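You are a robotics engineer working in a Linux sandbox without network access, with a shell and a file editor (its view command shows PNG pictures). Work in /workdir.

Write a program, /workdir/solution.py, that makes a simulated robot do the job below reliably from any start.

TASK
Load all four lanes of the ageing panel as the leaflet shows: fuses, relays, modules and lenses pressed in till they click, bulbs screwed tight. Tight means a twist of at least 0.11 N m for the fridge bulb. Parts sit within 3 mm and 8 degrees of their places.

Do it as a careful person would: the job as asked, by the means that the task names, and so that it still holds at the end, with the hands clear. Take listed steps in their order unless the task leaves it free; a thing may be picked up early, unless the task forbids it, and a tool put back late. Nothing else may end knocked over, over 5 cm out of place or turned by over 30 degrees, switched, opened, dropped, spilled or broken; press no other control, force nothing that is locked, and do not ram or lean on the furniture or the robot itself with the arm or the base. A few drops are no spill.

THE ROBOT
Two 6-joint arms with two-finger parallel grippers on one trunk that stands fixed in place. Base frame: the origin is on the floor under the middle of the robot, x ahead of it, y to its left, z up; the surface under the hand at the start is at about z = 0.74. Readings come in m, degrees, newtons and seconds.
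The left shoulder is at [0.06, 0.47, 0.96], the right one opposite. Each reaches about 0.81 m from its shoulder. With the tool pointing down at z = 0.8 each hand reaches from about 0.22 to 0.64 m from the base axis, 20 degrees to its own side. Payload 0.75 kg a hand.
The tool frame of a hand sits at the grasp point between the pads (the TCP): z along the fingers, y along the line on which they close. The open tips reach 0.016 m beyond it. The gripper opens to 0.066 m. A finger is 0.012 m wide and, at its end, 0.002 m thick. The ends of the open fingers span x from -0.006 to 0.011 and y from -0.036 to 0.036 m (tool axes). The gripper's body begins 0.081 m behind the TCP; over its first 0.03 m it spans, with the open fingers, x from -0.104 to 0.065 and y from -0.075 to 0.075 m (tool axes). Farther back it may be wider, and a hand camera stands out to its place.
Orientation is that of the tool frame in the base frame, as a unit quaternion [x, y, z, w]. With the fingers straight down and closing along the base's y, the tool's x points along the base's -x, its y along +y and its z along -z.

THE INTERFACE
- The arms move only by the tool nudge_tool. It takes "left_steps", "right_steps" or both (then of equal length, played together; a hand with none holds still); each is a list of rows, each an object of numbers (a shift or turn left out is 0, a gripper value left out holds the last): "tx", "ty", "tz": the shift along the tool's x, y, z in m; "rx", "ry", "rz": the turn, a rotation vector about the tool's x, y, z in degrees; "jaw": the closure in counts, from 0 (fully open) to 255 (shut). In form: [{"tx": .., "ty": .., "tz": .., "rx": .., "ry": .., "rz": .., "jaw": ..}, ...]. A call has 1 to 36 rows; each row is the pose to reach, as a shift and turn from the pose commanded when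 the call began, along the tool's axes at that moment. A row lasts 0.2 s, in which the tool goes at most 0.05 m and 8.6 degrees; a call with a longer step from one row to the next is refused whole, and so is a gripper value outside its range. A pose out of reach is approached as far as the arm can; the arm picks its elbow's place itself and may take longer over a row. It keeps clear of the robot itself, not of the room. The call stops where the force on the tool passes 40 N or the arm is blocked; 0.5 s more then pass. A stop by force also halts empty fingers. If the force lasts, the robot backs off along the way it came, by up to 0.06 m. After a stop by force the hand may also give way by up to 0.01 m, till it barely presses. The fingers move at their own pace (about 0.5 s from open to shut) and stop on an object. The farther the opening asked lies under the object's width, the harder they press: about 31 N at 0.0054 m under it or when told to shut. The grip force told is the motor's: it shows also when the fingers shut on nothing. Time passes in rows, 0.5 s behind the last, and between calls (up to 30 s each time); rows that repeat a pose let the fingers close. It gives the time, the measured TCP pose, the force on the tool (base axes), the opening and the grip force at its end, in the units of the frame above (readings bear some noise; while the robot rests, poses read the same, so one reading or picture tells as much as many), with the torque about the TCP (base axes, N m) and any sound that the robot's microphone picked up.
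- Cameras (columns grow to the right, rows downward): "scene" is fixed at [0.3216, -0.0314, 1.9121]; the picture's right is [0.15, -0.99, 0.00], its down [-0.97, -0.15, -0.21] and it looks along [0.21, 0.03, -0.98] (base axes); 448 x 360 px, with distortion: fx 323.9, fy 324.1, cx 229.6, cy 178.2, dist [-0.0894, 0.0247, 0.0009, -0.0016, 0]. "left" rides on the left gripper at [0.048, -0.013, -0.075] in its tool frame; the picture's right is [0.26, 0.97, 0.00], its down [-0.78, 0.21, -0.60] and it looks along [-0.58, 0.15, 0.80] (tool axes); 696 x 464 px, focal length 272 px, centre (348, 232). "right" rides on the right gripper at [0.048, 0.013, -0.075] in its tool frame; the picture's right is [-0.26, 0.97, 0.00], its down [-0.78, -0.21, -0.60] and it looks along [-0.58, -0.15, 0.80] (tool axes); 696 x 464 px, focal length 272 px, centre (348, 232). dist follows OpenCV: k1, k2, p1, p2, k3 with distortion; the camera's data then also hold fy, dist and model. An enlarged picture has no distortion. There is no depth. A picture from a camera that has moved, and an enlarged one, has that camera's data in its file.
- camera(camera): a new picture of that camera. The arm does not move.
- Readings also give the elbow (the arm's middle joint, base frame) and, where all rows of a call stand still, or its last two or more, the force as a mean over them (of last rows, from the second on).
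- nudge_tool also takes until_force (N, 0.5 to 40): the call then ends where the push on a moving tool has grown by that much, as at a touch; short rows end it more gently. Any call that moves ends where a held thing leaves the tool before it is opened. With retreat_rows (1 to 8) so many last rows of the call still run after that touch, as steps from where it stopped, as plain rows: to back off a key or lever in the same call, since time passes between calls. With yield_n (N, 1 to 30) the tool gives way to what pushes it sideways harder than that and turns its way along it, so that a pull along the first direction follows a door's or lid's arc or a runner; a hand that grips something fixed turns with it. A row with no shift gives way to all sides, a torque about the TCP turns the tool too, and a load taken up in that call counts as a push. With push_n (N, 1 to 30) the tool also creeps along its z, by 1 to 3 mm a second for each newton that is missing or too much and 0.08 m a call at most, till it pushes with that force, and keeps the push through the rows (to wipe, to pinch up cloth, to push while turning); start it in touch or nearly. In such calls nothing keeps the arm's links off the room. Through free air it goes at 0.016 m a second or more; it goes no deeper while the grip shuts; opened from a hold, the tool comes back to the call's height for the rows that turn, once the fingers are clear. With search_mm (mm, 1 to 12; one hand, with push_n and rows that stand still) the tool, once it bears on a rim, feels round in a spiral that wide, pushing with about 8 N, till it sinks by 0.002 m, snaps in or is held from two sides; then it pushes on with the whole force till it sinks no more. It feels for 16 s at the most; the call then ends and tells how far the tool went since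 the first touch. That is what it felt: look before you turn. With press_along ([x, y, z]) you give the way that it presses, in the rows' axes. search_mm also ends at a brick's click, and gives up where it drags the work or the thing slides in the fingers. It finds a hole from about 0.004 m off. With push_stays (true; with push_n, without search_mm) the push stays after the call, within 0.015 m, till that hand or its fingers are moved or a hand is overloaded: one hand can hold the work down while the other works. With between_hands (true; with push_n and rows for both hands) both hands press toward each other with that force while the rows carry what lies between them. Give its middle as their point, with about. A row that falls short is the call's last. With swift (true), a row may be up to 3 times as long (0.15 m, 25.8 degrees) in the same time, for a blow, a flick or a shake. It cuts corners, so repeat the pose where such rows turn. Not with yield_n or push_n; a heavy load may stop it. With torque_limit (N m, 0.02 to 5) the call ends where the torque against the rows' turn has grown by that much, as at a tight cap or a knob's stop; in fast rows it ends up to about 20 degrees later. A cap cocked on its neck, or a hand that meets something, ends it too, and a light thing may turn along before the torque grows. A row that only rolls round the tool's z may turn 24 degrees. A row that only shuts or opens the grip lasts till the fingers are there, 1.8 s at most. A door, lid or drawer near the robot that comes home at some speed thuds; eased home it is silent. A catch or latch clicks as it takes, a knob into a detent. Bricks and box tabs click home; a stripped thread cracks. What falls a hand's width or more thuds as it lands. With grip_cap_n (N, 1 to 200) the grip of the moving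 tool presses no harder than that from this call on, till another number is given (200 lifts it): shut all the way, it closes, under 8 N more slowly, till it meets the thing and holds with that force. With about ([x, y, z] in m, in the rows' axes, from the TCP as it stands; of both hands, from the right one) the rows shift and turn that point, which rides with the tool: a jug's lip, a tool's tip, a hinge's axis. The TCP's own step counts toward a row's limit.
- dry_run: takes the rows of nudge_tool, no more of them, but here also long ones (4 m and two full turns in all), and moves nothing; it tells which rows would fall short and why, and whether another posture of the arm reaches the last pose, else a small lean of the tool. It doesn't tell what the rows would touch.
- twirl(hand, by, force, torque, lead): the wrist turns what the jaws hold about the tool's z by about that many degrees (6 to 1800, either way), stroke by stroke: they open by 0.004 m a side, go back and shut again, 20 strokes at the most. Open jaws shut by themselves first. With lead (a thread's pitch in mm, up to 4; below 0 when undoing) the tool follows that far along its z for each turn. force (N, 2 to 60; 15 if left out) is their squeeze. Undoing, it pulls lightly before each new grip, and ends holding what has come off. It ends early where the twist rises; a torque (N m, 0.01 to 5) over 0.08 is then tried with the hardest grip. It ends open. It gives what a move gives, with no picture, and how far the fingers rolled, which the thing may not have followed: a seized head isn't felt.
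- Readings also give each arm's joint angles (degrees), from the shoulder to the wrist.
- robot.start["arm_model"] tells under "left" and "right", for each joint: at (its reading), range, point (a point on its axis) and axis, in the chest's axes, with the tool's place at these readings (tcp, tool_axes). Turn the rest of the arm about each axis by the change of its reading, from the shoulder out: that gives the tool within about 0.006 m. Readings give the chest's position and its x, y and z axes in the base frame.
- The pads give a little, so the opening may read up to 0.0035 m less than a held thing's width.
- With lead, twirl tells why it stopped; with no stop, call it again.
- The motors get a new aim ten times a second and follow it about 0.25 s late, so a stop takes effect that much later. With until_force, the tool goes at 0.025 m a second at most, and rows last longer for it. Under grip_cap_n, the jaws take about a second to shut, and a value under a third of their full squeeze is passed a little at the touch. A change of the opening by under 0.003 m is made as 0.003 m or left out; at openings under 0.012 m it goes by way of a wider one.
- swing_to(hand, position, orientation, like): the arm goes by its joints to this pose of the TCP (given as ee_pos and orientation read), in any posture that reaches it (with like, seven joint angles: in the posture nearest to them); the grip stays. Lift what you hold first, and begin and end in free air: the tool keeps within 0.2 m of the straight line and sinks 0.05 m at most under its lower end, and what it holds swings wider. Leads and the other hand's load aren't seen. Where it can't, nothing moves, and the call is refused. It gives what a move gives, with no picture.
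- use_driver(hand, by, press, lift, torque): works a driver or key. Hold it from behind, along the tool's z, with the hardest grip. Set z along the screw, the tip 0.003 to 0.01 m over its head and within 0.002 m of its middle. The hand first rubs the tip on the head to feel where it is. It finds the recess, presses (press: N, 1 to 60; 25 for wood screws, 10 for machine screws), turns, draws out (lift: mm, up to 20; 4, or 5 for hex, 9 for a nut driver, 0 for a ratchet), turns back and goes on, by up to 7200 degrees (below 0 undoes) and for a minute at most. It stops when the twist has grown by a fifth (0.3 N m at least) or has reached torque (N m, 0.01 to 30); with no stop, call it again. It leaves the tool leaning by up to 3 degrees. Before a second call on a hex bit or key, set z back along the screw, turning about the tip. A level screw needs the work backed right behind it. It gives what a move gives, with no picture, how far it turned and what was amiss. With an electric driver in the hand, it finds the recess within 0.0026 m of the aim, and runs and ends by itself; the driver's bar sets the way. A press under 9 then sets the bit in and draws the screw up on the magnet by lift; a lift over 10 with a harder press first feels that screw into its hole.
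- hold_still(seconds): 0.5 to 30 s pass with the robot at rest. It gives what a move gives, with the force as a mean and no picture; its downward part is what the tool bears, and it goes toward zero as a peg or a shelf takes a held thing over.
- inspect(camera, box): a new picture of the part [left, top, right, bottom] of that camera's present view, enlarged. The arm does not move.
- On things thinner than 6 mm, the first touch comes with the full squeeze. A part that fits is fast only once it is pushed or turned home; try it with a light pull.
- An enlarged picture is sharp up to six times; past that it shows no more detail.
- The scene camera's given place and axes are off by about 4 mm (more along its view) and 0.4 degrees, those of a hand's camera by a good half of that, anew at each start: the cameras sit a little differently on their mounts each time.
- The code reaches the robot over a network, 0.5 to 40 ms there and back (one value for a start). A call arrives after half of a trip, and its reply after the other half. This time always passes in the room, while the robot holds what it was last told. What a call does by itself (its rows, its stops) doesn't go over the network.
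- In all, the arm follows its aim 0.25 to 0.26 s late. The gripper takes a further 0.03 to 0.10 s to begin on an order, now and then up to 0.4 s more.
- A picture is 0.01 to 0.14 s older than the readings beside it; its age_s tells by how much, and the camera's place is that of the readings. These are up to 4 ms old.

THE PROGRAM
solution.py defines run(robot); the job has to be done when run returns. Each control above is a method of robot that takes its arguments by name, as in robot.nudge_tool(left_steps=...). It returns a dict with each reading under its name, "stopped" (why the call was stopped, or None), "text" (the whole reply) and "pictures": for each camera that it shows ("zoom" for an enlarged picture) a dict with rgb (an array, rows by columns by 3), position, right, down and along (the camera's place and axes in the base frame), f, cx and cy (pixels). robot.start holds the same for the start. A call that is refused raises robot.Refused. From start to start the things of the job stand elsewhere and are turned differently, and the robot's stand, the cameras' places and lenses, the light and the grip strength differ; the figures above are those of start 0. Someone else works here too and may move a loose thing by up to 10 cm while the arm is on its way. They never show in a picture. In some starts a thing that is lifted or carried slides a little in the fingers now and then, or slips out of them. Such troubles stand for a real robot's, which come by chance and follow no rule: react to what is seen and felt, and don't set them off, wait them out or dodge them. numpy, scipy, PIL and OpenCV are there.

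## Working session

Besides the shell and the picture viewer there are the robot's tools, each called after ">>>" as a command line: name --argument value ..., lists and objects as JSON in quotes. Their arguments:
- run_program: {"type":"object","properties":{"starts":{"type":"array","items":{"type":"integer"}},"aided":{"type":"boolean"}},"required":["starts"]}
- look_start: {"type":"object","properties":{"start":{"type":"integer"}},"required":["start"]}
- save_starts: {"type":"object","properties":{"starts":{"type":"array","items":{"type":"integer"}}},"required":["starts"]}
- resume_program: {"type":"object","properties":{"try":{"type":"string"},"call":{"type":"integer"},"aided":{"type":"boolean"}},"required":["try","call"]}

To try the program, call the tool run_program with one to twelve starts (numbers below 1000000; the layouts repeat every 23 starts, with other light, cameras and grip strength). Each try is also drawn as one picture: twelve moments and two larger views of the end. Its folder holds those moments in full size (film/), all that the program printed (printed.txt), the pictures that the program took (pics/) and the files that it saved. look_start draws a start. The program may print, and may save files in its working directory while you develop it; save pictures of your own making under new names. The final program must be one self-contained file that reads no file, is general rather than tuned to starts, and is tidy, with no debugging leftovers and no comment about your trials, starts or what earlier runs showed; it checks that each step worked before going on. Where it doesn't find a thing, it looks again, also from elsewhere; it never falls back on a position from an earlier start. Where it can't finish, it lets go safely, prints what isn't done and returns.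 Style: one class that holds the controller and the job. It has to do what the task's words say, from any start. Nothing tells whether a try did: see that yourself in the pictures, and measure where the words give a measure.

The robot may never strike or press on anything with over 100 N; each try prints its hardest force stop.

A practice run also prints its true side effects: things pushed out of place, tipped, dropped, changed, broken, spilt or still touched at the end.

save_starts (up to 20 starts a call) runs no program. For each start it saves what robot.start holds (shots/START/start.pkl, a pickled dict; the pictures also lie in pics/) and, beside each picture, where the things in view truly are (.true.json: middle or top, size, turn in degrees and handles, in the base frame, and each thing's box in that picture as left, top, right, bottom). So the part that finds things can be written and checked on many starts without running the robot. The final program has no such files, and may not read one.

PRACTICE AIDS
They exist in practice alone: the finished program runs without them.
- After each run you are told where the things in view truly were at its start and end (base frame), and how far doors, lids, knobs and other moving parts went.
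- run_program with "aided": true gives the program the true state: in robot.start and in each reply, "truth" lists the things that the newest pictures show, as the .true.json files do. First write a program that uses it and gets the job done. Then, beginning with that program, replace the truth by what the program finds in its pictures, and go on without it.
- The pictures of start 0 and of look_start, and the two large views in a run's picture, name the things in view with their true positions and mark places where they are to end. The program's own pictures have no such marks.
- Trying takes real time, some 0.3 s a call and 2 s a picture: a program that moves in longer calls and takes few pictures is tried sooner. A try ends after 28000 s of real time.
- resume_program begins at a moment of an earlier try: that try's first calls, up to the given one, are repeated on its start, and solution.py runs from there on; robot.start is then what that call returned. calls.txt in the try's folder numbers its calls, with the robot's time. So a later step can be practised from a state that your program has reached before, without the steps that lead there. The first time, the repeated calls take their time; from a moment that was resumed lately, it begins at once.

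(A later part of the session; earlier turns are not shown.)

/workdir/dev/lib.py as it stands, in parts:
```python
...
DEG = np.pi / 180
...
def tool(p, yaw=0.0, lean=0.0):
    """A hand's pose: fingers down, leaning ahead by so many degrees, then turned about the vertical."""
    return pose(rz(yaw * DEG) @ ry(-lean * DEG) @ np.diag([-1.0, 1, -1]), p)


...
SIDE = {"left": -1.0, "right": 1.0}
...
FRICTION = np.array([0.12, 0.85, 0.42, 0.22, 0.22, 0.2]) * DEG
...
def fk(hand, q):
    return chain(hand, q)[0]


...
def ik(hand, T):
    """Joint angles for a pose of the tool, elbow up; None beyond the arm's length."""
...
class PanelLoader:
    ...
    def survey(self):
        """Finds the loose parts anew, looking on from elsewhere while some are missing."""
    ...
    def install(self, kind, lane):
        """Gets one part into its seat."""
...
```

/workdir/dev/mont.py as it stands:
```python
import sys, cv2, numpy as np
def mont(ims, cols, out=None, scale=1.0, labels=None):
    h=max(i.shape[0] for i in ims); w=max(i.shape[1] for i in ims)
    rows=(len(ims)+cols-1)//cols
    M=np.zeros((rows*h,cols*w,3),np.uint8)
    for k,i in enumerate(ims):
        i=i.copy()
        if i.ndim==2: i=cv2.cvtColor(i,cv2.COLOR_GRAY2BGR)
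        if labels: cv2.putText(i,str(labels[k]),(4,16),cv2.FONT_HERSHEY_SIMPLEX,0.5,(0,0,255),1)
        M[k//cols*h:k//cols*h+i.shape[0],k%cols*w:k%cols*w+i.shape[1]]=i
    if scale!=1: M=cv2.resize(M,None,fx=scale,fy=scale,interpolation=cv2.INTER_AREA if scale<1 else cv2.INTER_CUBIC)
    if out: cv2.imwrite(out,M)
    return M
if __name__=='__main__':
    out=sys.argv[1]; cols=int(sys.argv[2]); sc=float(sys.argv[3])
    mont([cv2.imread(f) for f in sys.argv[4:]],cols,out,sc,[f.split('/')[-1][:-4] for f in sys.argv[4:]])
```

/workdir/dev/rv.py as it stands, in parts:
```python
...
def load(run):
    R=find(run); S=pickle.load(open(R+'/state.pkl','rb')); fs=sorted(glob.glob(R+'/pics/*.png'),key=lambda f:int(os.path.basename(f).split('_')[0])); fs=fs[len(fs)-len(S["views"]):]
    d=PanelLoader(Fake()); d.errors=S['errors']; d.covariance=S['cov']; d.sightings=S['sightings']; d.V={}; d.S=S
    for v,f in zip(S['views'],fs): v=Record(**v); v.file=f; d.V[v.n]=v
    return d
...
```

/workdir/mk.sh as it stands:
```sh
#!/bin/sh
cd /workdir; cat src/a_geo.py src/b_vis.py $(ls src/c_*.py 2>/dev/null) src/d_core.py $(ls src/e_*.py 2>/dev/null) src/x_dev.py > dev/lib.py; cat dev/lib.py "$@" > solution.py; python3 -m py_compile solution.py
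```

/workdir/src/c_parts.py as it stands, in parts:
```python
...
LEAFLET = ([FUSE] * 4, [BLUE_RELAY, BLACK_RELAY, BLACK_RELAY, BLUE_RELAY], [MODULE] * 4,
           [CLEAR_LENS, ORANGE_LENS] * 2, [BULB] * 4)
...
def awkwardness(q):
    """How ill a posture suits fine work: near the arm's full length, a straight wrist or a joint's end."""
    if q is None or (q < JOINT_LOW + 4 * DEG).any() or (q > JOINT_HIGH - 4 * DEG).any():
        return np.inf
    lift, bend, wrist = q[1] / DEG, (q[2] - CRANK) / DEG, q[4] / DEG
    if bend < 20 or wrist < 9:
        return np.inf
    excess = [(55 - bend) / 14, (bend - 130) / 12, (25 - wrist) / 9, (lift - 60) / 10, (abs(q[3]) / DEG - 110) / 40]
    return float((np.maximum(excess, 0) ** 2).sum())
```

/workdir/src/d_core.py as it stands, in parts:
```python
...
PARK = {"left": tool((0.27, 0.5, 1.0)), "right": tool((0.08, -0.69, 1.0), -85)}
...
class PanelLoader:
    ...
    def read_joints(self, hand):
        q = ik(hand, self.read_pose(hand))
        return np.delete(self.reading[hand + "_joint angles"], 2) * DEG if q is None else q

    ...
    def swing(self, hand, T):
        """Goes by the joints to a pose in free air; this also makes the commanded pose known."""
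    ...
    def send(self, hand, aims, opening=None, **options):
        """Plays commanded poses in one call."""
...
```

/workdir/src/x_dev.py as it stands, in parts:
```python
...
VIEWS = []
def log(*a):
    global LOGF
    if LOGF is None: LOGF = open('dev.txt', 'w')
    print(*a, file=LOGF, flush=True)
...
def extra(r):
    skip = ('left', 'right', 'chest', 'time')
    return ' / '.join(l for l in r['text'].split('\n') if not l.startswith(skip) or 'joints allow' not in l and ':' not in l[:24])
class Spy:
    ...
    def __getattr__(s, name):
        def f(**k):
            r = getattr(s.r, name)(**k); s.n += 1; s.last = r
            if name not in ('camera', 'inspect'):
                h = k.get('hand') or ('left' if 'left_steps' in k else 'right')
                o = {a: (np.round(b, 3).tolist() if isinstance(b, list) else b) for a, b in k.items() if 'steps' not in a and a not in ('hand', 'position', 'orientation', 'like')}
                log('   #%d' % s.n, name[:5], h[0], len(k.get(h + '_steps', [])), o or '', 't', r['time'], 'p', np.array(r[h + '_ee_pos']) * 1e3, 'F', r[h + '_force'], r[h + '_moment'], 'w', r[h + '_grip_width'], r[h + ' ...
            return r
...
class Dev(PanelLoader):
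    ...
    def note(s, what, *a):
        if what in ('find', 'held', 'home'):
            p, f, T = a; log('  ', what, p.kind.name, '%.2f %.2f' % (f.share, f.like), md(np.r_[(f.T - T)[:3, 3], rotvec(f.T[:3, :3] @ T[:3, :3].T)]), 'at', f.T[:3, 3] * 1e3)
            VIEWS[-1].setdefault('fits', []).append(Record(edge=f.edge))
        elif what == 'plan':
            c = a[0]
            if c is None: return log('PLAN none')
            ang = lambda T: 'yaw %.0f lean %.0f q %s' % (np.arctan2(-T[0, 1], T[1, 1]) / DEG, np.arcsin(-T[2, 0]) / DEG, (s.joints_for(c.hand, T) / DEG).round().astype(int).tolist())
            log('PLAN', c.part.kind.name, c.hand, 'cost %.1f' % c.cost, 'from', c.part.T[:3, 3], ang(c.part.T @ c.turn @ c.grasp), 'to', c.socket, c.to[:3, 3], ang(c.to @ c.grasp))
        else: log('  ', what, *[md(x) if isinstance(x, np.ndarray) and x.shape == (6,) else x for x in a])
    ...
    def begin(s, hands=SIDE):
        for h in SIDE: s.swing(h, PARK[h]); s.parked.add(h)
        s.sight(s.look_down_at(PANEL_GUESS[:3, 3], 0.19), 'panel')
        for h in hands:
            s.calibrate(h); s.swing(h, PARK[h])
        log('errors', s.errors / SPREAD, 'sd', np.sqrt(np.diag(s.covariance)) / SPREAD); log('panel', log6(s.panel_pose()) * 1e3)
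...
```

```bash
cd /workdir; python3 - <<'E'
s=open('src/c_parts.py').read()
s=s.replace('''    excess = [(55 - bend) / 14, (bend - 130) / 12, (25 - wrist) / 9, (lift - 60) / 10, (abs(q[3]) / DEG - 110) / 40]
''','''    excess = [(55 - bend) / 14, (bend - 130) / 12, (25 - wrist) / 9, (lift - 60) / 10,
              *(np.abs(q[[3, 5]]) / DEG - 100) / 35]
''')
open('src/c_parts.py','w').write(s)
s=open('src/x_dev.py').read()
s=s.replace("""'at', f.T[:3, 3] * 1e3)""","""'at', (f.T[:3, 3] * 1e3).round(1), [(t['centre'], t['yaw'], t['tilt']) for t in VIEWS[-1]['truth'] or [] if p.kind.name in t['name'] and np.linalg.norm(t['centre'] - f.T[:3, 3]) < 0.022] or '')""")
s=s.replace("""log('   #%d' % s.n, name[:5], h[0], len(k.get(h + '_steps', [])), o or '', 't', r['time'], 'p', np.array(r[h + '_ee_pos']) * 1e3, 'F', r[h + '_force'], r[h + '_moment'], 'w', r[h + '_grip_width'], r[h + '_grip_force'], extra(r))""",
"""log('   #%d' % s.n, name[:2], h[0], len(k.get(h + '_steps', [])), o or '', 't', r['time'], 'p', *(np.array(r[h + '_ee_pos']) * 1e3).round(1), 'F', *np.round(r[h + '_force']).astype(int), 'M', *r[h + '_moment'], 'w', round(r[h + '_grip_width'] * 1e3, 1), r[h + '_grip_force'], extra(r))""")
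open('src/x_dev.py','w').write(s)
E
cat > dev/e14.py <<'E'
def go(d):
    d.begin(); d.survey(); log([(p.kind.name,p.T[:2,3].round(3).tolist()) for p in d.parts])
    for step in LEAFLET[:4]:
        for lane in range(4):
            log('=====',step[lane].name,lane)
            if not d.install(step[lane],lane): print('failed',step[lane].name,lane); return
E
./mk.sh dev/e14.py
```

```text
(no output)
```

>>> run_program --starts '[0]' --aided true

```text
start 0: the program ran to its end; ended at 379 s after 215 calls; force stops 0; side effects: none; picture: runs/022_start0/film.png
truly, at the start (base frame, m): banded fuse middle [0.544, 0.303, 0.753], turned 12.0 degrees; banded fuse middle [0.556, 0.247, 0.753], turned 12.0 degrees; banded fuse middle [0.567, 0.192, 0.753], turned 12.0 degrees; banded fuse middle [0.579, 0.133, 0.753], turned 12.0 degrees; blue relay middle [0.349, 0.263, 0.758], turned -117.0 degrees; black relay middle [0.361, 0.069, 0.758], turned -86.0 degrees; black relay middle [0.352, 0.02, 0.758], turned -123.0 degrees; blue relay middle [0.471, 0.199, 0.758], turned -109.0 degrees; chip module middle [0.446, -0.334, 0.746], turned -121.0 degrees; chip module middle [0.511, -0.371, 0.746], turned -100.0 degrees; chip module middle [0.393, -0.405, 0.746], turned -88.0 degrees; chip module middle [0.421, -0.515, 0.746], turned -80.0 degrees; clear lens middle [0.584, -0.338, 0.751], turned -86.0 degrees; orange lens middle [0.683, -0.37, 0.751], turned -106.0 degrees; clear lens middle [0.587, -0.444, 0.751], turned -91.0 degrees; orange lens middle [0.662, -0.528, 0.751], turned -76.0 degrees
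truly, at the end (base frame, m): banded fuse middle [0.545, 0.299, 0.753], turned 12.0 degrees; banded fuse middle [0.301, -0.04, 0.747], turned -50.0 degrees; banded fuse middle [0.521, -0.062, 0.778], turned -90.0 degrees; banded fuse middle [0.521, 0.006, 0.777], turned -90.0 degrees; blue relay middle [0.349, 0.263, 0.758], turned -117.0 degrees; black relay middle [0.361, 0.069, 0.758], turned -86.0 degrees; black relay middle [0.352, 0.02, 0.758], turned -123.0 degrees; blue relay middle [0.471, 0.199, 0.758], turned -109.0 degrees; chip module middle [0.446, -0.334, 0.746], turned -121.0 degrees; chip module middle [0.511, -0.371, 0.746], turned -100.0 degrees; chip module middle [0.393, -0.405, 0.746], turned -88.0 degrees; chip module middle [0.421, -0.515, 0.746], turned -80.0 degrees; clear lens middle [0.584, -0.338, 0.751], turned -86.0 degrees; orange lens middle [0.683, -0.37, 0.751], turned -106.0 degrees; clear lens middle [0.587, -0.444, 0.751], turned -91.0 degrees; orange lens middle [0.662, -0.528, 0.751], turned -76.0 degrees
failed fuse 2
```

```bash
cd /workdir; R=$(ls -d runs/* | tail -1); wc -l $R/dev.txt; sed -n '/=====/,$p' $R/dev.txt | cut -c1-210 | head -75
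```

```text
246 runs/022_start0/dev.txt
===== fuse 0
PLAN fuse left cost 3.9 from [0.577 0.13  0.753] yaw 12 lean 35 q [43, 56, 65, -42, 46, 79] to 0 [0.519 0.003 0.775] yaw -90 lean 35 q [37, 62, 47, 33, 54, -70]
   #59 nu l 36  t 108.9 p 572.3 128.9 795.3 F -6 6 3 M 0.05 0.12 0.1 w 24.4 0.1 
   #60 nu l 1  t 109.6 p 572.8 128.5 793.2 F -6 6 2 M 0.06 0.12 0.1 w 24.4 0.1 
   find fuse 0.81 0.46 [ 1.2  -0.75  0.43 -0.    0.    0.02] at [577.9 129.6 753.7] [([0.579, 0.133, 0.753], 12.0, 9)]
   #62 nu l 6  t 111.5 p 575.1 129.1 772.2 F -6 5 3 M 0.1 0.07 0.15 w 24.4 0.0 
   #63 nu l 4  t 112.8 p 574.6 128.6 770.5 F 5 -5 -1 M 0.08 0.14 0.12 w 24.4 0.0 
   #64 nu l 4  t 114.2 p 574.0 129.1 769.3 F 0 0 -1 M 0.15 0.05 0.07 w 24.4 0.1 
   #65 nu l 4  t 115.5 p 574.1 130.0 766.6 F 1 -1 -2 M 0.08 0.06 0.06 w 24.4 0.0 
   #66 nu l 4  t 116.8 p 574.7 130.2 768.8 F -2 2 0 M -0.13 -0.01 -0.07 w 24.4 0.1 
   miss [-0.53 -0.69 -0.1  -0.47  0.32 -0.15]
   #67 nu l 1 {'grip_cap_n': 200} t 117.8 p 574.7 129.2 769.2 F -3 3 0 M -0.08 -0.08 -0.14 w 12.8 31.1 
   held fuse 0.75 0.13 [-0.   -0.19  0.63  0.11 -0.26 -0.34] at [578.  128.9 754.4] [([0.579, 0.133, 0.754], 12.0, 9)]
   #69 nu l 3  t 119.1 p 574.0 129.0 781.9 F 8 -7 -6 M -0.09 -0.1 -0.1 w 12.8 30.8 
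   #70 nu l 20  t 123.7 p 519.4 11.4 804.1 F 0 0 2 M 0.12 0.09 -0.1 w 12.8 31.4 
   sight 71 panel ('0.78 699', array([ 0.4 ,  0.47, -0.11,  0.06,  0.12,  0.16]))
   held fuse 0.81 0.15 [ 0.1  -0.3  -0.18  0.11 -0.1   0.21] at [519.4   2.8 794.8] [([0.521, 0.005, 0.794], -90.0, 9)]
   #72 nu l 3  t 125.3 p 519.3 11.7 796.3 F 2 0 2 M 0.13 0.07 -0.09 w 12.8 30.5 
   #73 nu l 4  t 126.6 p 519.1 12.1 793.9 F 9 -7 -2 M 0.06 0.11 -0.07 w 12.8 30.5 
   #74 nu l 4  t 128.0 p 517.9 11.0 795.3 F -6 5 -1 M -0.06 -0.15 0.11 w 12.8 31.0 
   #75 nu l 4  t 129.3 p 519.6 12.6 794.2 F 9 -6 -2 M 0.05 0.14 -0.07 w 12.8 30.8 
   #76 nu l 4  t 130.6 p 518.6 11.4 795.1 F -2 1 0 M -0.01 0.09 -0.04 w 12.8 31.4 
   miss [ 0.13 -0.03 -0.11  0.24  0.18  0.03]
   #77 nu l 8  t 132.8 p 519.0 9.9 790.1 F -11 8 8 M -0.03 -0.01 0.07 w 12.8 30.5 
   sight 78 panel ('0.76 685', array([ 0.49,  0.15, -0.06,  0.01,  0.06,  0.05]))
   held fuse 0.77 0.05 [ 0.12 -0.44 -0.17 -0.08 -0.06 -0.22] at [519.3   0.7 780.6] [([0.521, 0.004, 0.781], -90.0, 10)]
   off [-0.2   1.8   5.48  0.47  0.61 -0.5 ]
   #79 nu l 3  t 134.4 p 519.5 9.8 800.7 F 12 -8 -5 M -0.12 -0.11 0.1 w 12.8 31.5 
   sight 80 panel ('0.77 691', array([-0.08,  0.24, -0.03,  0.07,  0.05,  0.09]))
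   held fuse 0.76 0.16 [-0.08  0.31  0.16 -0.1  -0.22  0.14] at [519.6   0.9 791.3] [([0.522, 0.004, 0.791], -90.0, 10)]
   #81 nu l 3  t 136.1 p 519.5 10.7 796.2 F -11 8 2 M -0.13 -0.07 0.09 w 12.8 30.7 
   #82 nu l 4  t 137.4 p 520.1 10.5 797.8 F 6 -6 -1 M 0.04 0.12 -0.06 w 12.8 31.1 
   #83 nu l 4  t 138.8 p 519.8 11.2 795.9 F -6 4 0 M -0.12 -0.1 0.08 w 12.8 31.5 
   #84 nu l 4  t 140.1 p 519.3 10.7 796.4 F -6 4 -1 M -0.11 -0.14 0.09 w 12.8 31.2 
   #85 nu l 4  t 141.4 p 518.7 10.1 795.7 F -2 1 -1 M -0.03 -0.13 0.1 w 12.8 31.5 
   #86 nu l 4  t 142.8 p 518.8 10.6 795.7 F 0 -1 0 M 0.02 -0.02 -0.02 w 12.8 31.0 
   #87 nu l 4  t 144.3 p 519.5 12.2 794.2 F 9 -6 -1 M 0.01 0.16 -0.05 w 12.8 31.0 
   #88 nu l 4  t 145.6 p 518.8 11.4 794.2 F 0 0 -1 M 0.05 -0.01 -0.03 w 12.8 30.8 
   miss [ 0.4  -0.24  0.97 -0.36 -0.58 -0.09]
   #89 nu l 7  t 147.6 p 519.2 10.3 790.1 F -9 9 10 M 0.01 0.07 -0.14 w 12.8 31.1 
   sight 90 panel ('0.78 701', array([0.13, 0.01, 0.04, 0.  , 0.  , 0.05]))
   held fuse 0.73 0.05 [ 0.02 -0.17 -0.1   0.02 -0.02 -0.13] at [518.9   1.3 780.5] [([0.521, 0.005, 0.781], -90.0, 9)]
   off [-0.13  1.08  5.5  -0.04 -0.18 -0.31]
   #91 nu l 3  t 149.2 p 520.4 10.6 799.4 F 9 -6 -5 M -0.09 -0.09 0.1 w 12.8 31.4 
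   sight 92 panel ('0.77 697', array([-0.1 ,  0.14, -0.26, -0.03,  0.  ,  0.01]))
   held fuse 0.75 0.16 [-0.04  0.15  0.09 -0.16 -0.13 -0.19] at [520.    1.7 789.9] [([0.522, 0.005, 0.79], -90.0, 9)]
   #93 nu l 2  t 150.7 p 518.9 11.1 793.4 F 12 -9 -4 M 0.09 0.11 -0.08 w 12.8 31.2 
   #94 nu l 4  t 152.1 p 518.6 10.4 793.9 F 2 -2 -1 M 0.08 -0.01 -0.07 w 12.8 31.1 
   #95 nu l 4  t 153.4 p 518.7 10.3 794.1 F 0 0 -1 M 0.08 0.0 -0.04 w 12.8 31.0 
   miss [ 0.23 -0.17  1.19  0.23 -0.19  0.06]
   #96 nu l 7  t 155.3 p 519.2 9.6 789.7 F -11 9 11 M 0.04 -0.04 -0.08 w 12.8 30.8 
   sight 97 panel ('0.76 684', array([ 0.27,  0.1 , -0.15,  0.01, -0.04, -0.05]))
   held fuse 0.74 0.04 [ 0.04 -0.34 -0.12 -0.03  0.06 -0.03] at [519.    0.2 780.2] [([0.521, 0.003, 0.78], -90.0, 9)]
   off [-0.14  2.27  5.02  0.81 -0.19 -0.48]
   #98 nu l 3  t 157.0 p 519.9 10.4 798.3 F 11 -9 -5 M 0.02 0.09 -0.04 w 12.8 30.9 
   sight 99 panel ('0.77 689', array([-0.31,  0.2 ,  0.05,  0.08, -0.07,  0.  ]))
   held fuse 0.74 0.16 [-0.04  0.66  0.3   0.12  0.06  0.21] at [519.5   1.8 789. ] [([0.522, 0.005, 0.789], -90.0, 9)]
   #100 nu l 2  t 158.5 p 518.9 13.6 792.4 F 13 -10 -5 M 0.03 0.14 -0.07 w 12.8 31.4 
   #101 nu l 4  t 159.8 p 519.3 13.3 794.7 F -4 4 0 M 0.03 -0.07 0.01 w 12.8 31.3 
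   #102 nu l 4  t 161.1 p 518.9 11.7 795.6 F 4 -3 -1 M 0.04 -0.03 -0.01 w 12.8 31.3 
   #103 nu l 4  t 162.5 p 518.7 12.7 795.9 F -7 5 -1 M -0.12 -0.15 0.1 w 12.8 30.6 
   #104 nu l 4  t 163.8 p 518.3 11.4 796.0 F 2 -1 0 M 0.04 0.11 -0.05 w 12.8 30.6 
   #105 nu l 4  t 165.1 p 519.6 12.6 795.3 F 5 -4 -1 M -0.02 0.16 -0.07 w 12.8 30.9 
   #106 nu l 4  t 166.5 p 518.5 11.8 795.5 F -1 0 -1 M -0.01 -0.18 0.07 w 12.8 31.0 
   miss [ 0.12  0.14 -0.34 -0.55  0.   -0.2 ]
   #107 nu l 8  t 168.6 p 519.2 10.8 790.2 F -7 6 9 M 0.05 0.1 -0.18 w 12.8 30.9 
   sight 108 panel ('0.77 697', array([ 0.29,  0.1 , -0.02,  0.04, -0.04,  0.07]))
   held fuse 0.75 0.05 [ 0.   -0.26 -0.13 -0.05  0.04  0.03] at [519.    2.  780.6] [([0.521, 0.005, 0.78], -90.0, 9)]
   off [-0.09  0.41  5.58 -0.07  0.15 -0.28]
   #109 nu l 3  t 170.2 p 518.8 12.0 796.2 F 5 -3 -6 M -0.11 -0.12 0.09 w 12.8 31.0 
   sight 110 panel ('0.78 703', array([-0.06,  0.02, -0.07,  0.03,  0.01, -0.01]))
   held fuse 0.75 0.16 [0.02 0.32 0.16 0.11 0.09 0.09] at [518.5   3.6 786.7] [([0.521, 0.006, 0.786], -90.0, 9)]
   #111 nu l 2  t 171.7 p 521.4 8.0 796.6 F -8 7 3 M 0.13 0.04 -0.08 w 12.8 30.6 
   #112 nu l 4  t 173.0 p 520.7 8.6 796.1 F -4 2 0 M -0.14 -0.09 0.11 w 12.8 31.3 
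   #113 nu l 4  t 174.3 p 519.6 8.7 796.2 F -4 3 0 M -0.11 -0.08 0.12 w 12.8 31.0 
```

```bash
cd /workdir; R=$(ls -d runs/* | tail -1); sed -n '/#113/,$p' $R/dev.txt | grep -v -e 'nu . [1-9] *t' -e sight -e 'held' -e miss | cut -c1-330 | head -50
```

```text
   off [-1.19  4.63  4.39  2.07 -0.68 -0.09]
   clicked False
   home fuse 0.77 0.42 [ 0.07  0.84  2.55 -5.82 -0.02  0.01] at [518.7   2.9 777.4] [([0.521, 0.006, 0.777], -90.0, 10)]
===== fuse 1
PLAN fuse left cost 8.6 from [0.565 0.189 0.753] yaw 11 lean 20 q [34, 50, 70, -21, 47, 56] to None [ 0.35  -0.06   0.747] yaw -60 lean 20 q [62, 52, 67, -3, 41, 1]
   #126 nu l 26  t 211.4 p 569.8 189.8 804.7 F -1 0 2 M 0.14 0.08 0.04 w 24.6 0.0 
   find fuse 0.72 0.42 [ 1.1  -1.42  0.6  -0.    0.    0.58] at [566.1 187.9 753.9] [([0.567, 0.192, 0.753], 12.0, 9)]
   #136 nu l 1 {'grip_cap_n': 200} t 224.2 p 566.7 189.6 769.6 F -2 1 0 M -0.12 -0.09 0.04 w 12.8 31.6 
   #139 nu l 17  t 229.5 p 354.6 -61.8 787.9 F -5 8 1 M 0.03 -0.01 -0.04 w 12.8 30.7 
   find fuse 0.80 0.32 [ 5.75 -1.29 -0.39 -0.   -0.    0.11] at [355.8 -61.3 746.5] [([0.359, -0.061, 0.747], -60.0, 14)]
PLAN fuse right cost 1.7 from [ 0.356 -0.061  0.747] yaw 120 lean 25 q [45, 43, 87, 32, 48, -97] to 1 [ 0.518 -0.068  0.775] yaw 90 lean 25 q [35, 55, 57, 23, 55, -66]
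   #151 nu l 36  t 249.5 p 279.9 498.5 1001.9 F 4 1 -1 M 0.03 -0.15 -0.04 w 24.6 0.0 
   #153 nu r 36  t 258.4 p 480.7 -297.3 865.3 F -6 -2 2 M -0.05 0.13 0.09 w 24.6 0.1 
   #154 nu r 13  t 261.5 p 352.8 -55.8 785.2 F -4 -4 4 M -0.12 0.15 0.11 w 24.6 0.1 
   find fuse 0.69 0.37 [ 1.11 -1.11  2.93 -0.   -0.    0.01] at [356.9 -62.4 749.4] [([0.359, -0.061, 0.747], -60.0, 14)]
   #164 nu r 1 {'grip_cap_n': 200} t 273.9 p 357.6 -59.6 764.0 F 0 0 0 M -0.06 0.23 0.08 w 12.8 30.6 
   #167 nu r 16  t 278.9 p 516.6 -64.9 808.0 F -8 -5 1 M -0.12 0.13 0.09 w 12.8 31.3 
   off [0.51 3.84 3.74 4.05 0.1  0.89]
   clicked False
   home fuse 0.67 0.36 [-0.38  0.8   5.08  4.54 -0.19 -0.58] at [518.3 -66.7 780.1] [([0.521, -0.062, 0.778], -90.0, 10)]
===== fuse 2
PLAN fuse left cost 7.9 from [0.553 0.244 0.753] yaw 12 lean 20 q [30, 44, 84, -23, 40, 55] to None [ 0.35  -0.06   0.747] yaw -60 lean 20 q [62, 52, 67, -3, 41, 1]
   #184 nu r 36  t 317.7 p 260.8 -729.0 995.7 F 4 -6 0 M -0.15 -0.15 -0.02 w 24.6 0.0 
   #185 nu r 13  t 320.8 p 76.6 -688.8 996.3 F 1 -5 1 M -0.22 -0.08 0.0 w 24.6 0.1 
   #186 nu l 31  t 327.6 p 555.9 242.0 802.4 F -7 4 3 M 0.04 0.12 0.03 w 24.6 0.1 
   find fuse 0.73 0.42 [ 2.18 -0.72  0.52 -0.    0.   -0.15] at [555.6 243.  753.8] [([0.556, 0.247, 0.753], 12.0, 9)]
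   #196 nu l 1 {'grip_cap_n': 200} t 340.4 p 555.4 243.4 770.4 F -2 1 0 M 0.07 0.01 -0.03 w 12.8 31.1 
   #199 nu l 20  t 346.3 p 355.7 -60.7 788.2 F -4 6 2 M 0.16 0.05 0.01 w 12.8 30.9 
   find fuse 0.81 0.33 [ 5.82 -4.92 -0.7   0.    0.   -0.01] at [355.8 -64.9 746.2] [([0.359, -0.065, 0.747], -60.0, 10)]
PLAN fuse right cost 0.9 from [ 0.356 -0.065  0.746] yaw 120 lean 15 q [49, 43, 85, 18, 48, -83] to 2 [ 0.518 -0.137  0.775] yaw 90 lean 15 q [32, 49, 65, 14, 57, -64]
   #211 nu l 36  t 366.4 p 281.4 496.9 1001.4 F 5 0 1 M -0.03 -0.16 0.0 w 24.6 0.1 
   #213 nu r 36  t 375.3 p 486.8 -341.6 886.1 F -7 -2 1 M -0.06 0.12 0.05 w 24.6 0.1 
   #214 nu r 15  t 378.9 p 357.1 -53.6 795.9 F -5 -4 2 M -0.1 -0.01 0.05 w 24.6 0.1 
   find fuse 0.05 -1.72 [-20.21   2.9    0.75   0.    -0.     4.87] at [335.6 -62.  746.9] 
```

```bash
cd /workdir; R=$(ls -d runs/* | tail -1); sed -n '/#11[5-9]/p;/#12[0-4]/p;/#14[0-9]/p;/#17[4-9]/p;/#18[0-2]/p' $R/dev.txt | cut -c1-420;  export OMP_NUM_THREADS=1; python3 dev/rv.py last 4 0.8 c 71 78 108 119 124 150 177 183
```

```text
   #115 nu l 4  t 177.0 p 519.3 9.8 792.0 F 6 -4 -3 M 0.06 0.07 -0.05 w 12.8 30.6 
   #116 nu l 4  t 178.3 p 520.3 8.4 797.5 F -6 5 0 M -0.1 -0.09 0.04 w 12.8 30.8 
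   #117 nu l 4  t 179.7 p 519.5 8.1 797.4 F -5 4 0 M -0.1 0.02 0.04 w 12.8 31.0 
   #118 nu l 4  t 181.0 p 518.9 8.1 795.9 F -6 5 0 M -0.13 -0.11 0.07 w 12.8 30.9 
   #119 nu l 8  t 183.1 p 520.5 6.6 788.6 F -9 8 6 M -0.13 -0.17 0.09 w 12.8 30.9 
   #121 nu l 3 {'push_n': 27, 'search_mm': 2, 'press_along': [0.812, -0.198, 0.549]} t 201.6 p 518.2 12.3 784.3 F -4 2 -2 M -0.3 -0.1 0.17 w 12.8 30.8 the left tool went since the first touch: [-0.0009, 0.0057, -0.0022] / stopped in row 3 (left hand): it sank and bears again, or is held from two sides; the commanded pose is now the measured one
   #122 nu l 2  t 202.5 p 518.1 12.3 784.4 F -3 1 -11 M -0.18 -0.14 0.16 w 12.8 30.8 
   #123 nu l 1  t 203.5 p 519.4 10.4 789.5 F 0 0 -4 M -0.06 -0.14 0.13 w 24.6 0.1 
   #124 nu l 4  t 204.8 p 521.0 8.1 822.2 F 4 -4 -4 M -0.1 -0.1 0.08 w 24.6 0.2 
   #141 nu l 6  t 231.4 p 357.5 -61.3 778.9 F -5 9 3 M -0.19 -0.11 0.0 w 12.8 31.0 
   #142 nu l 4  t 232.7 p 354.6 -58.0 770.6 F -2 3 -2 M -0.15 -0.06 0.0 w 12.8 30.4 
   #143 nu l 4  t 234.2 p 355.0 -58.1 767.0 F 3 -6 -2 M 0.15 0.09 0.02 w 12.8 31.1 
   #144 nu l 4  t 235.5 p 355.7 -58.0 768.6 F -1 4 -2 M -0.18 -0.01 -0.01 w 12.8 30.7 
   #145 nu l 4  t 236.8 p 353.9 -56.9 764.7 F 1 -1 -3 M 0.15 0.09 0.03 w 12.8 30.8 
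   #146 nu l 5  t 238.3 p 355.3 -57.6 760.1 F -5 10 1 M -0.14 -0.13 -0.01 w 12.8 30.8 
   #147 nu l 2  t 239.3 p 357.3 -58.4 762.8 F 3 -6 -4 M 0.14 0.06 0.04 w 12.8 31.4 
   #148 nu l 1  t 240.2 p 357.8 -59.6 763.9 F 4 -8 -4 M 0.1 0.08 0.03 w 24.6 0.0 
   #149 nu l 4  t 241.5 p 361.1 -62.3 795.4 F 0 -2 -5 M -0.16 -0.02 0.0 w 24.6 0.0 
   #174 nu r 4  t 287.3 p 519.1 -63.0 801.3 F 5 3 -1 M -0.02 0.22 0.08 w 12.8 31.0 
   #175 nu r 4  t 288.7 p 519.6 -63.9 803.2 F -4 -1 -1 M 0.11 -0.06 -0.03 w 12.8 31.2 
   #176 nu r 4  t 290.0 p 519.4 -63.4 801.9 F -2 -1 -2 M 0.16 -0.07 -0.07 w 12.8 31.2 
   #177 nu r 8  t 292.1 p 519.0 -61.0 794.3 F 0 -1 6 M -0.08 0.17 0.12 w 12.8 30.8 
   #179 nu r 3 {'push_n': 27, 'search_mm': 2, 'press_along': [0.712, 0.252, 0.655]} t 305.9 p 517.4 -65.4 784.9 F 4 2 2 M -0.19 0.15 0.13 w 12.8 31.3 the right tool went since the first touch: [-0.0007, -0.005, -0.0081] / stopped in row 3 (right hand): it sank and bears again, or is held from two sides; the commanded pose is now the measured one
   #180 nu r 1  t 306.6 p 517.4 -65.6 785.0 F 6 4 -8 M 0.1 0.06 0.0 w 12.8 30.8 
   #181 nu r 1  t 307.5 p 518.2 -64.9 787.1 F 2 2 -5 M 0.06 0.03 -0.01 w 24.6 0.1 
   #182 nu r 5  t 309.1 p 522.4 -63.6 823.7 F 1 1 -5 M 0.1 -0.14 -0.12 w 24.6 0.1 
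```

View /workdir/v/a.png

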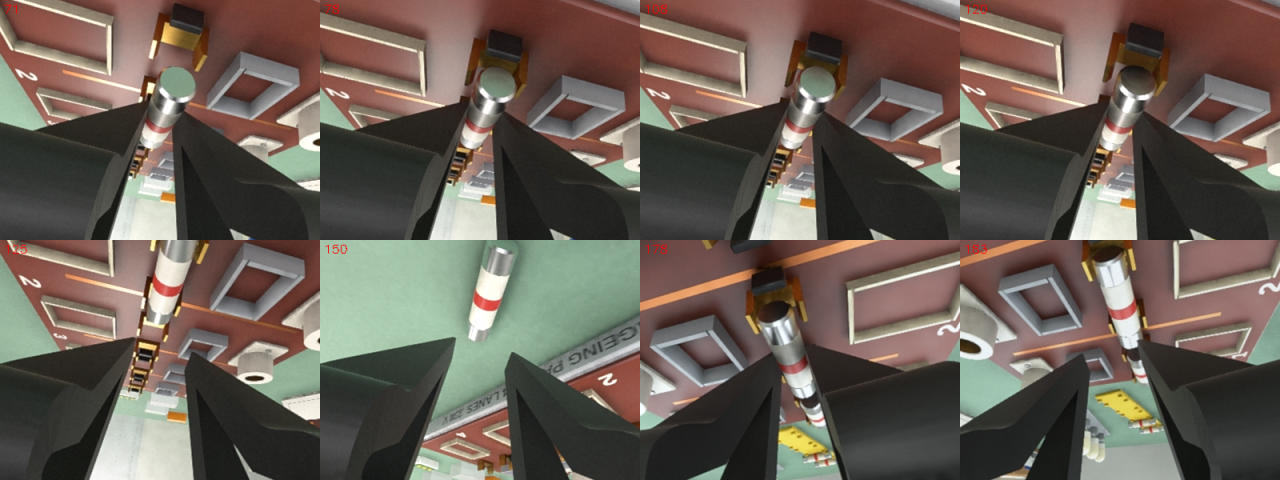

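```bash
cd /workdir; python3 - <<'E'
import pickle
s=pickle.load(open('shots/0/start.pkl','rb'))
print({k:v for k,v in s.items() if k.startswith('left')}); print({k:v for k,v in s['pictures']['left'].items() if k!='rgb'})
E
cat > dev/e15.py <<'E'
def go(d):
    D=[]
    def rec(h,tag,qs):
        r=d.send(h,[fk(h,q) for q in qs]); D.append((h,tag,np.array(qs),d.read_joints(h),{k:v for k,v in r.items() if k.startswith(h) or k=='time'}))
    def still(h,tag,t):
        d.reading=r=d.robot.hold_still(seconds=t); D.append((h,tag,ik(h,d.aim[h])[None],d.read_joints(h),{k:v for k,v in r.items() if k.startswith(h) or k=='time'}))
    for h in SIDE: d.swing(h,PARK[h])
    for h,T in (('left',tool((0.519,0.011,0.83),-90,35)),('right',tool((0.562,-0.13,0.84),0,25))):
        d.swing(h,T); q=ik(h,d.aim[h]); F=FRICTION; way=np.array([1,1,1,1,-1,1])
        back=q-way*(F+0.3*DEG)
        for i in range(5): rec(h,'uni',[back]*3+[q+way*F]*3)
        for t in (1,2,4): still(h,'creep',t)
        for i in range(3): rec(h,'uni+c',[back]*3+[q+way*F]*3+[q])
        for t in (1,4): still(h,'creep',t)
        for j in (0,1,2,3,4):
            for s in (1,-1):
                rec(h,'reset',[back]*3+[q+way*F]*3+[q])
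                for k in (0.6,0.9,1.2,1.5,2.0):
                    e=np.eye(6)[j]*s*k*F[j]; rec(h,'j%d %+.1f'%(j,s*k),[q+e]*3+[q+e-np.eye(6)[j]*s*F[j]*min(k,1)])
        d.swing(h,PARK[h])
    pickle.dump(D,open('D.pkl','wb'))
E
./mk.sh dev/e15.py
```

```text
{'left_ee_pos': [0.3142, 0.1622, 1.0554], 'left_orientation': [0.001, 1.0, 0.006, -0.004], 'left_force': [0.3, 0.1, -0.7], 'left_moment': [-0.02, 0.0, 0.01], 'left_grip_width': 0.0661, 'left_grip_force': 0.0, 'left_joint angles': [50.5, 8.3, 0.0, 80.4, 0.0, 92.2, 50.3], 'left_elbow': [0.125, 0.391, 1.2479]}
{'position': array([0.2662, 0.1486, 1.1307]), 'right': array([-0.2544,  0.967 ,  0.015 ]), 'down': array([0.7815, 0.1964, 0.5922]), 'along': array([ 0.5697,  0.1624, -0.8057]), 'f': 272.3, 'cx': 348.0, 'cy': 232.0, 'age_s': 0.033}
```

>>> run_program --starts '[0]'

```text
start 0: the program ran to its end; ended at 248 s after 152 calls; force stops 0; side effects: none; picture: runs/023_start0/film.png
truly, at the start (base frame, m): banded fuse middle [0.544, 0.303, 0.753], turned 12.0 degrees; banded fuse middle [0.556, 0.247, 0.753], turned 12.0 degrees; banded fuse middle [0.567, 0.192, 0.753], turned 12.0 degrees; banded fuse middle [0.579, 0.133, 0.753], turned 12.0 degrees; blue relay middle [0.349, 0.263, 0.758], turned -117.0 degrees; black relay middle [0.361, 0.069, 0.758], turned -86.0 degrees; black relay middle [0.352, 0.02, 0.758], turned -123.0 degrees; blue relay middle [0.471, 0.199, 0.758], turned -109.0 degrees; chip module middle [0.446, -0.334, 0.746], turned -121.0 degrees; chip module middle [0.511, -0.371, 0.746], turned -100.0 degrees; chip module middle [0.393, -0.405, 0.746], turned -88.0 degrees; chip module middle [0.421, -0.515, 0.746], turned -80.0 degrees; clear lens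 middle [0.584, -0.338, 0.751], turned -86.0 degrees; orange lens middle [0.683, -0.37, 0.751], turned -106.0 degrees; clear lens middle [0.587, -0.444, 0.751], turned -91.0 degrees; orange lens middle [0.662, -0.528, 0.751], turned -76.0 degrees
truly, at the end (base frame, m): banded fuse middle [0.544, 0.303, 0.753], turned 12.0 degrees; banded fuse middle [0.556, 0.247, 0.753], turned 12.0 degrees; banded fuse middle [0.567, 0.192, 0.753], turned 12.0 degrees; banded fuse middle [0.579, 0.133, 0.753], turned 12.0 degrees; blue relay middle [0.349, 0.263, 0.758], turned -117.0 degrees; black relay middle [0.361, 0.069, 0.758], turned -86.0 degrees; black relay middle [0.352, 0.02, 0.758], turned -123.0 degrees; blue relay middle [0.471, 0.199, 0.758], turned -109.0 degrees; chip module middle [0.446, -0.334, 0.746], turned -121.0 degrees; chip module middle [0.511, -0.371, 0.746], turned -100.0 degrees; chip module middle [0.393, -0.405, 0.746], turned -88.0 degrees; chip module middle [0.421, -0.515, 0.746], turned -80.0 degrees; clear lens middle [0.584, -0.338, 0.751], turned -86.0 degrees; orange lens middle [0.683, -0.37, 0.751], turned -106.0 degrees; clear lens middle [0.587, -0.444, 0.751], turned -91.0 degrees; orange lens middle [0.662, -0.528, 0.751], turned -76.0 degrees
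```

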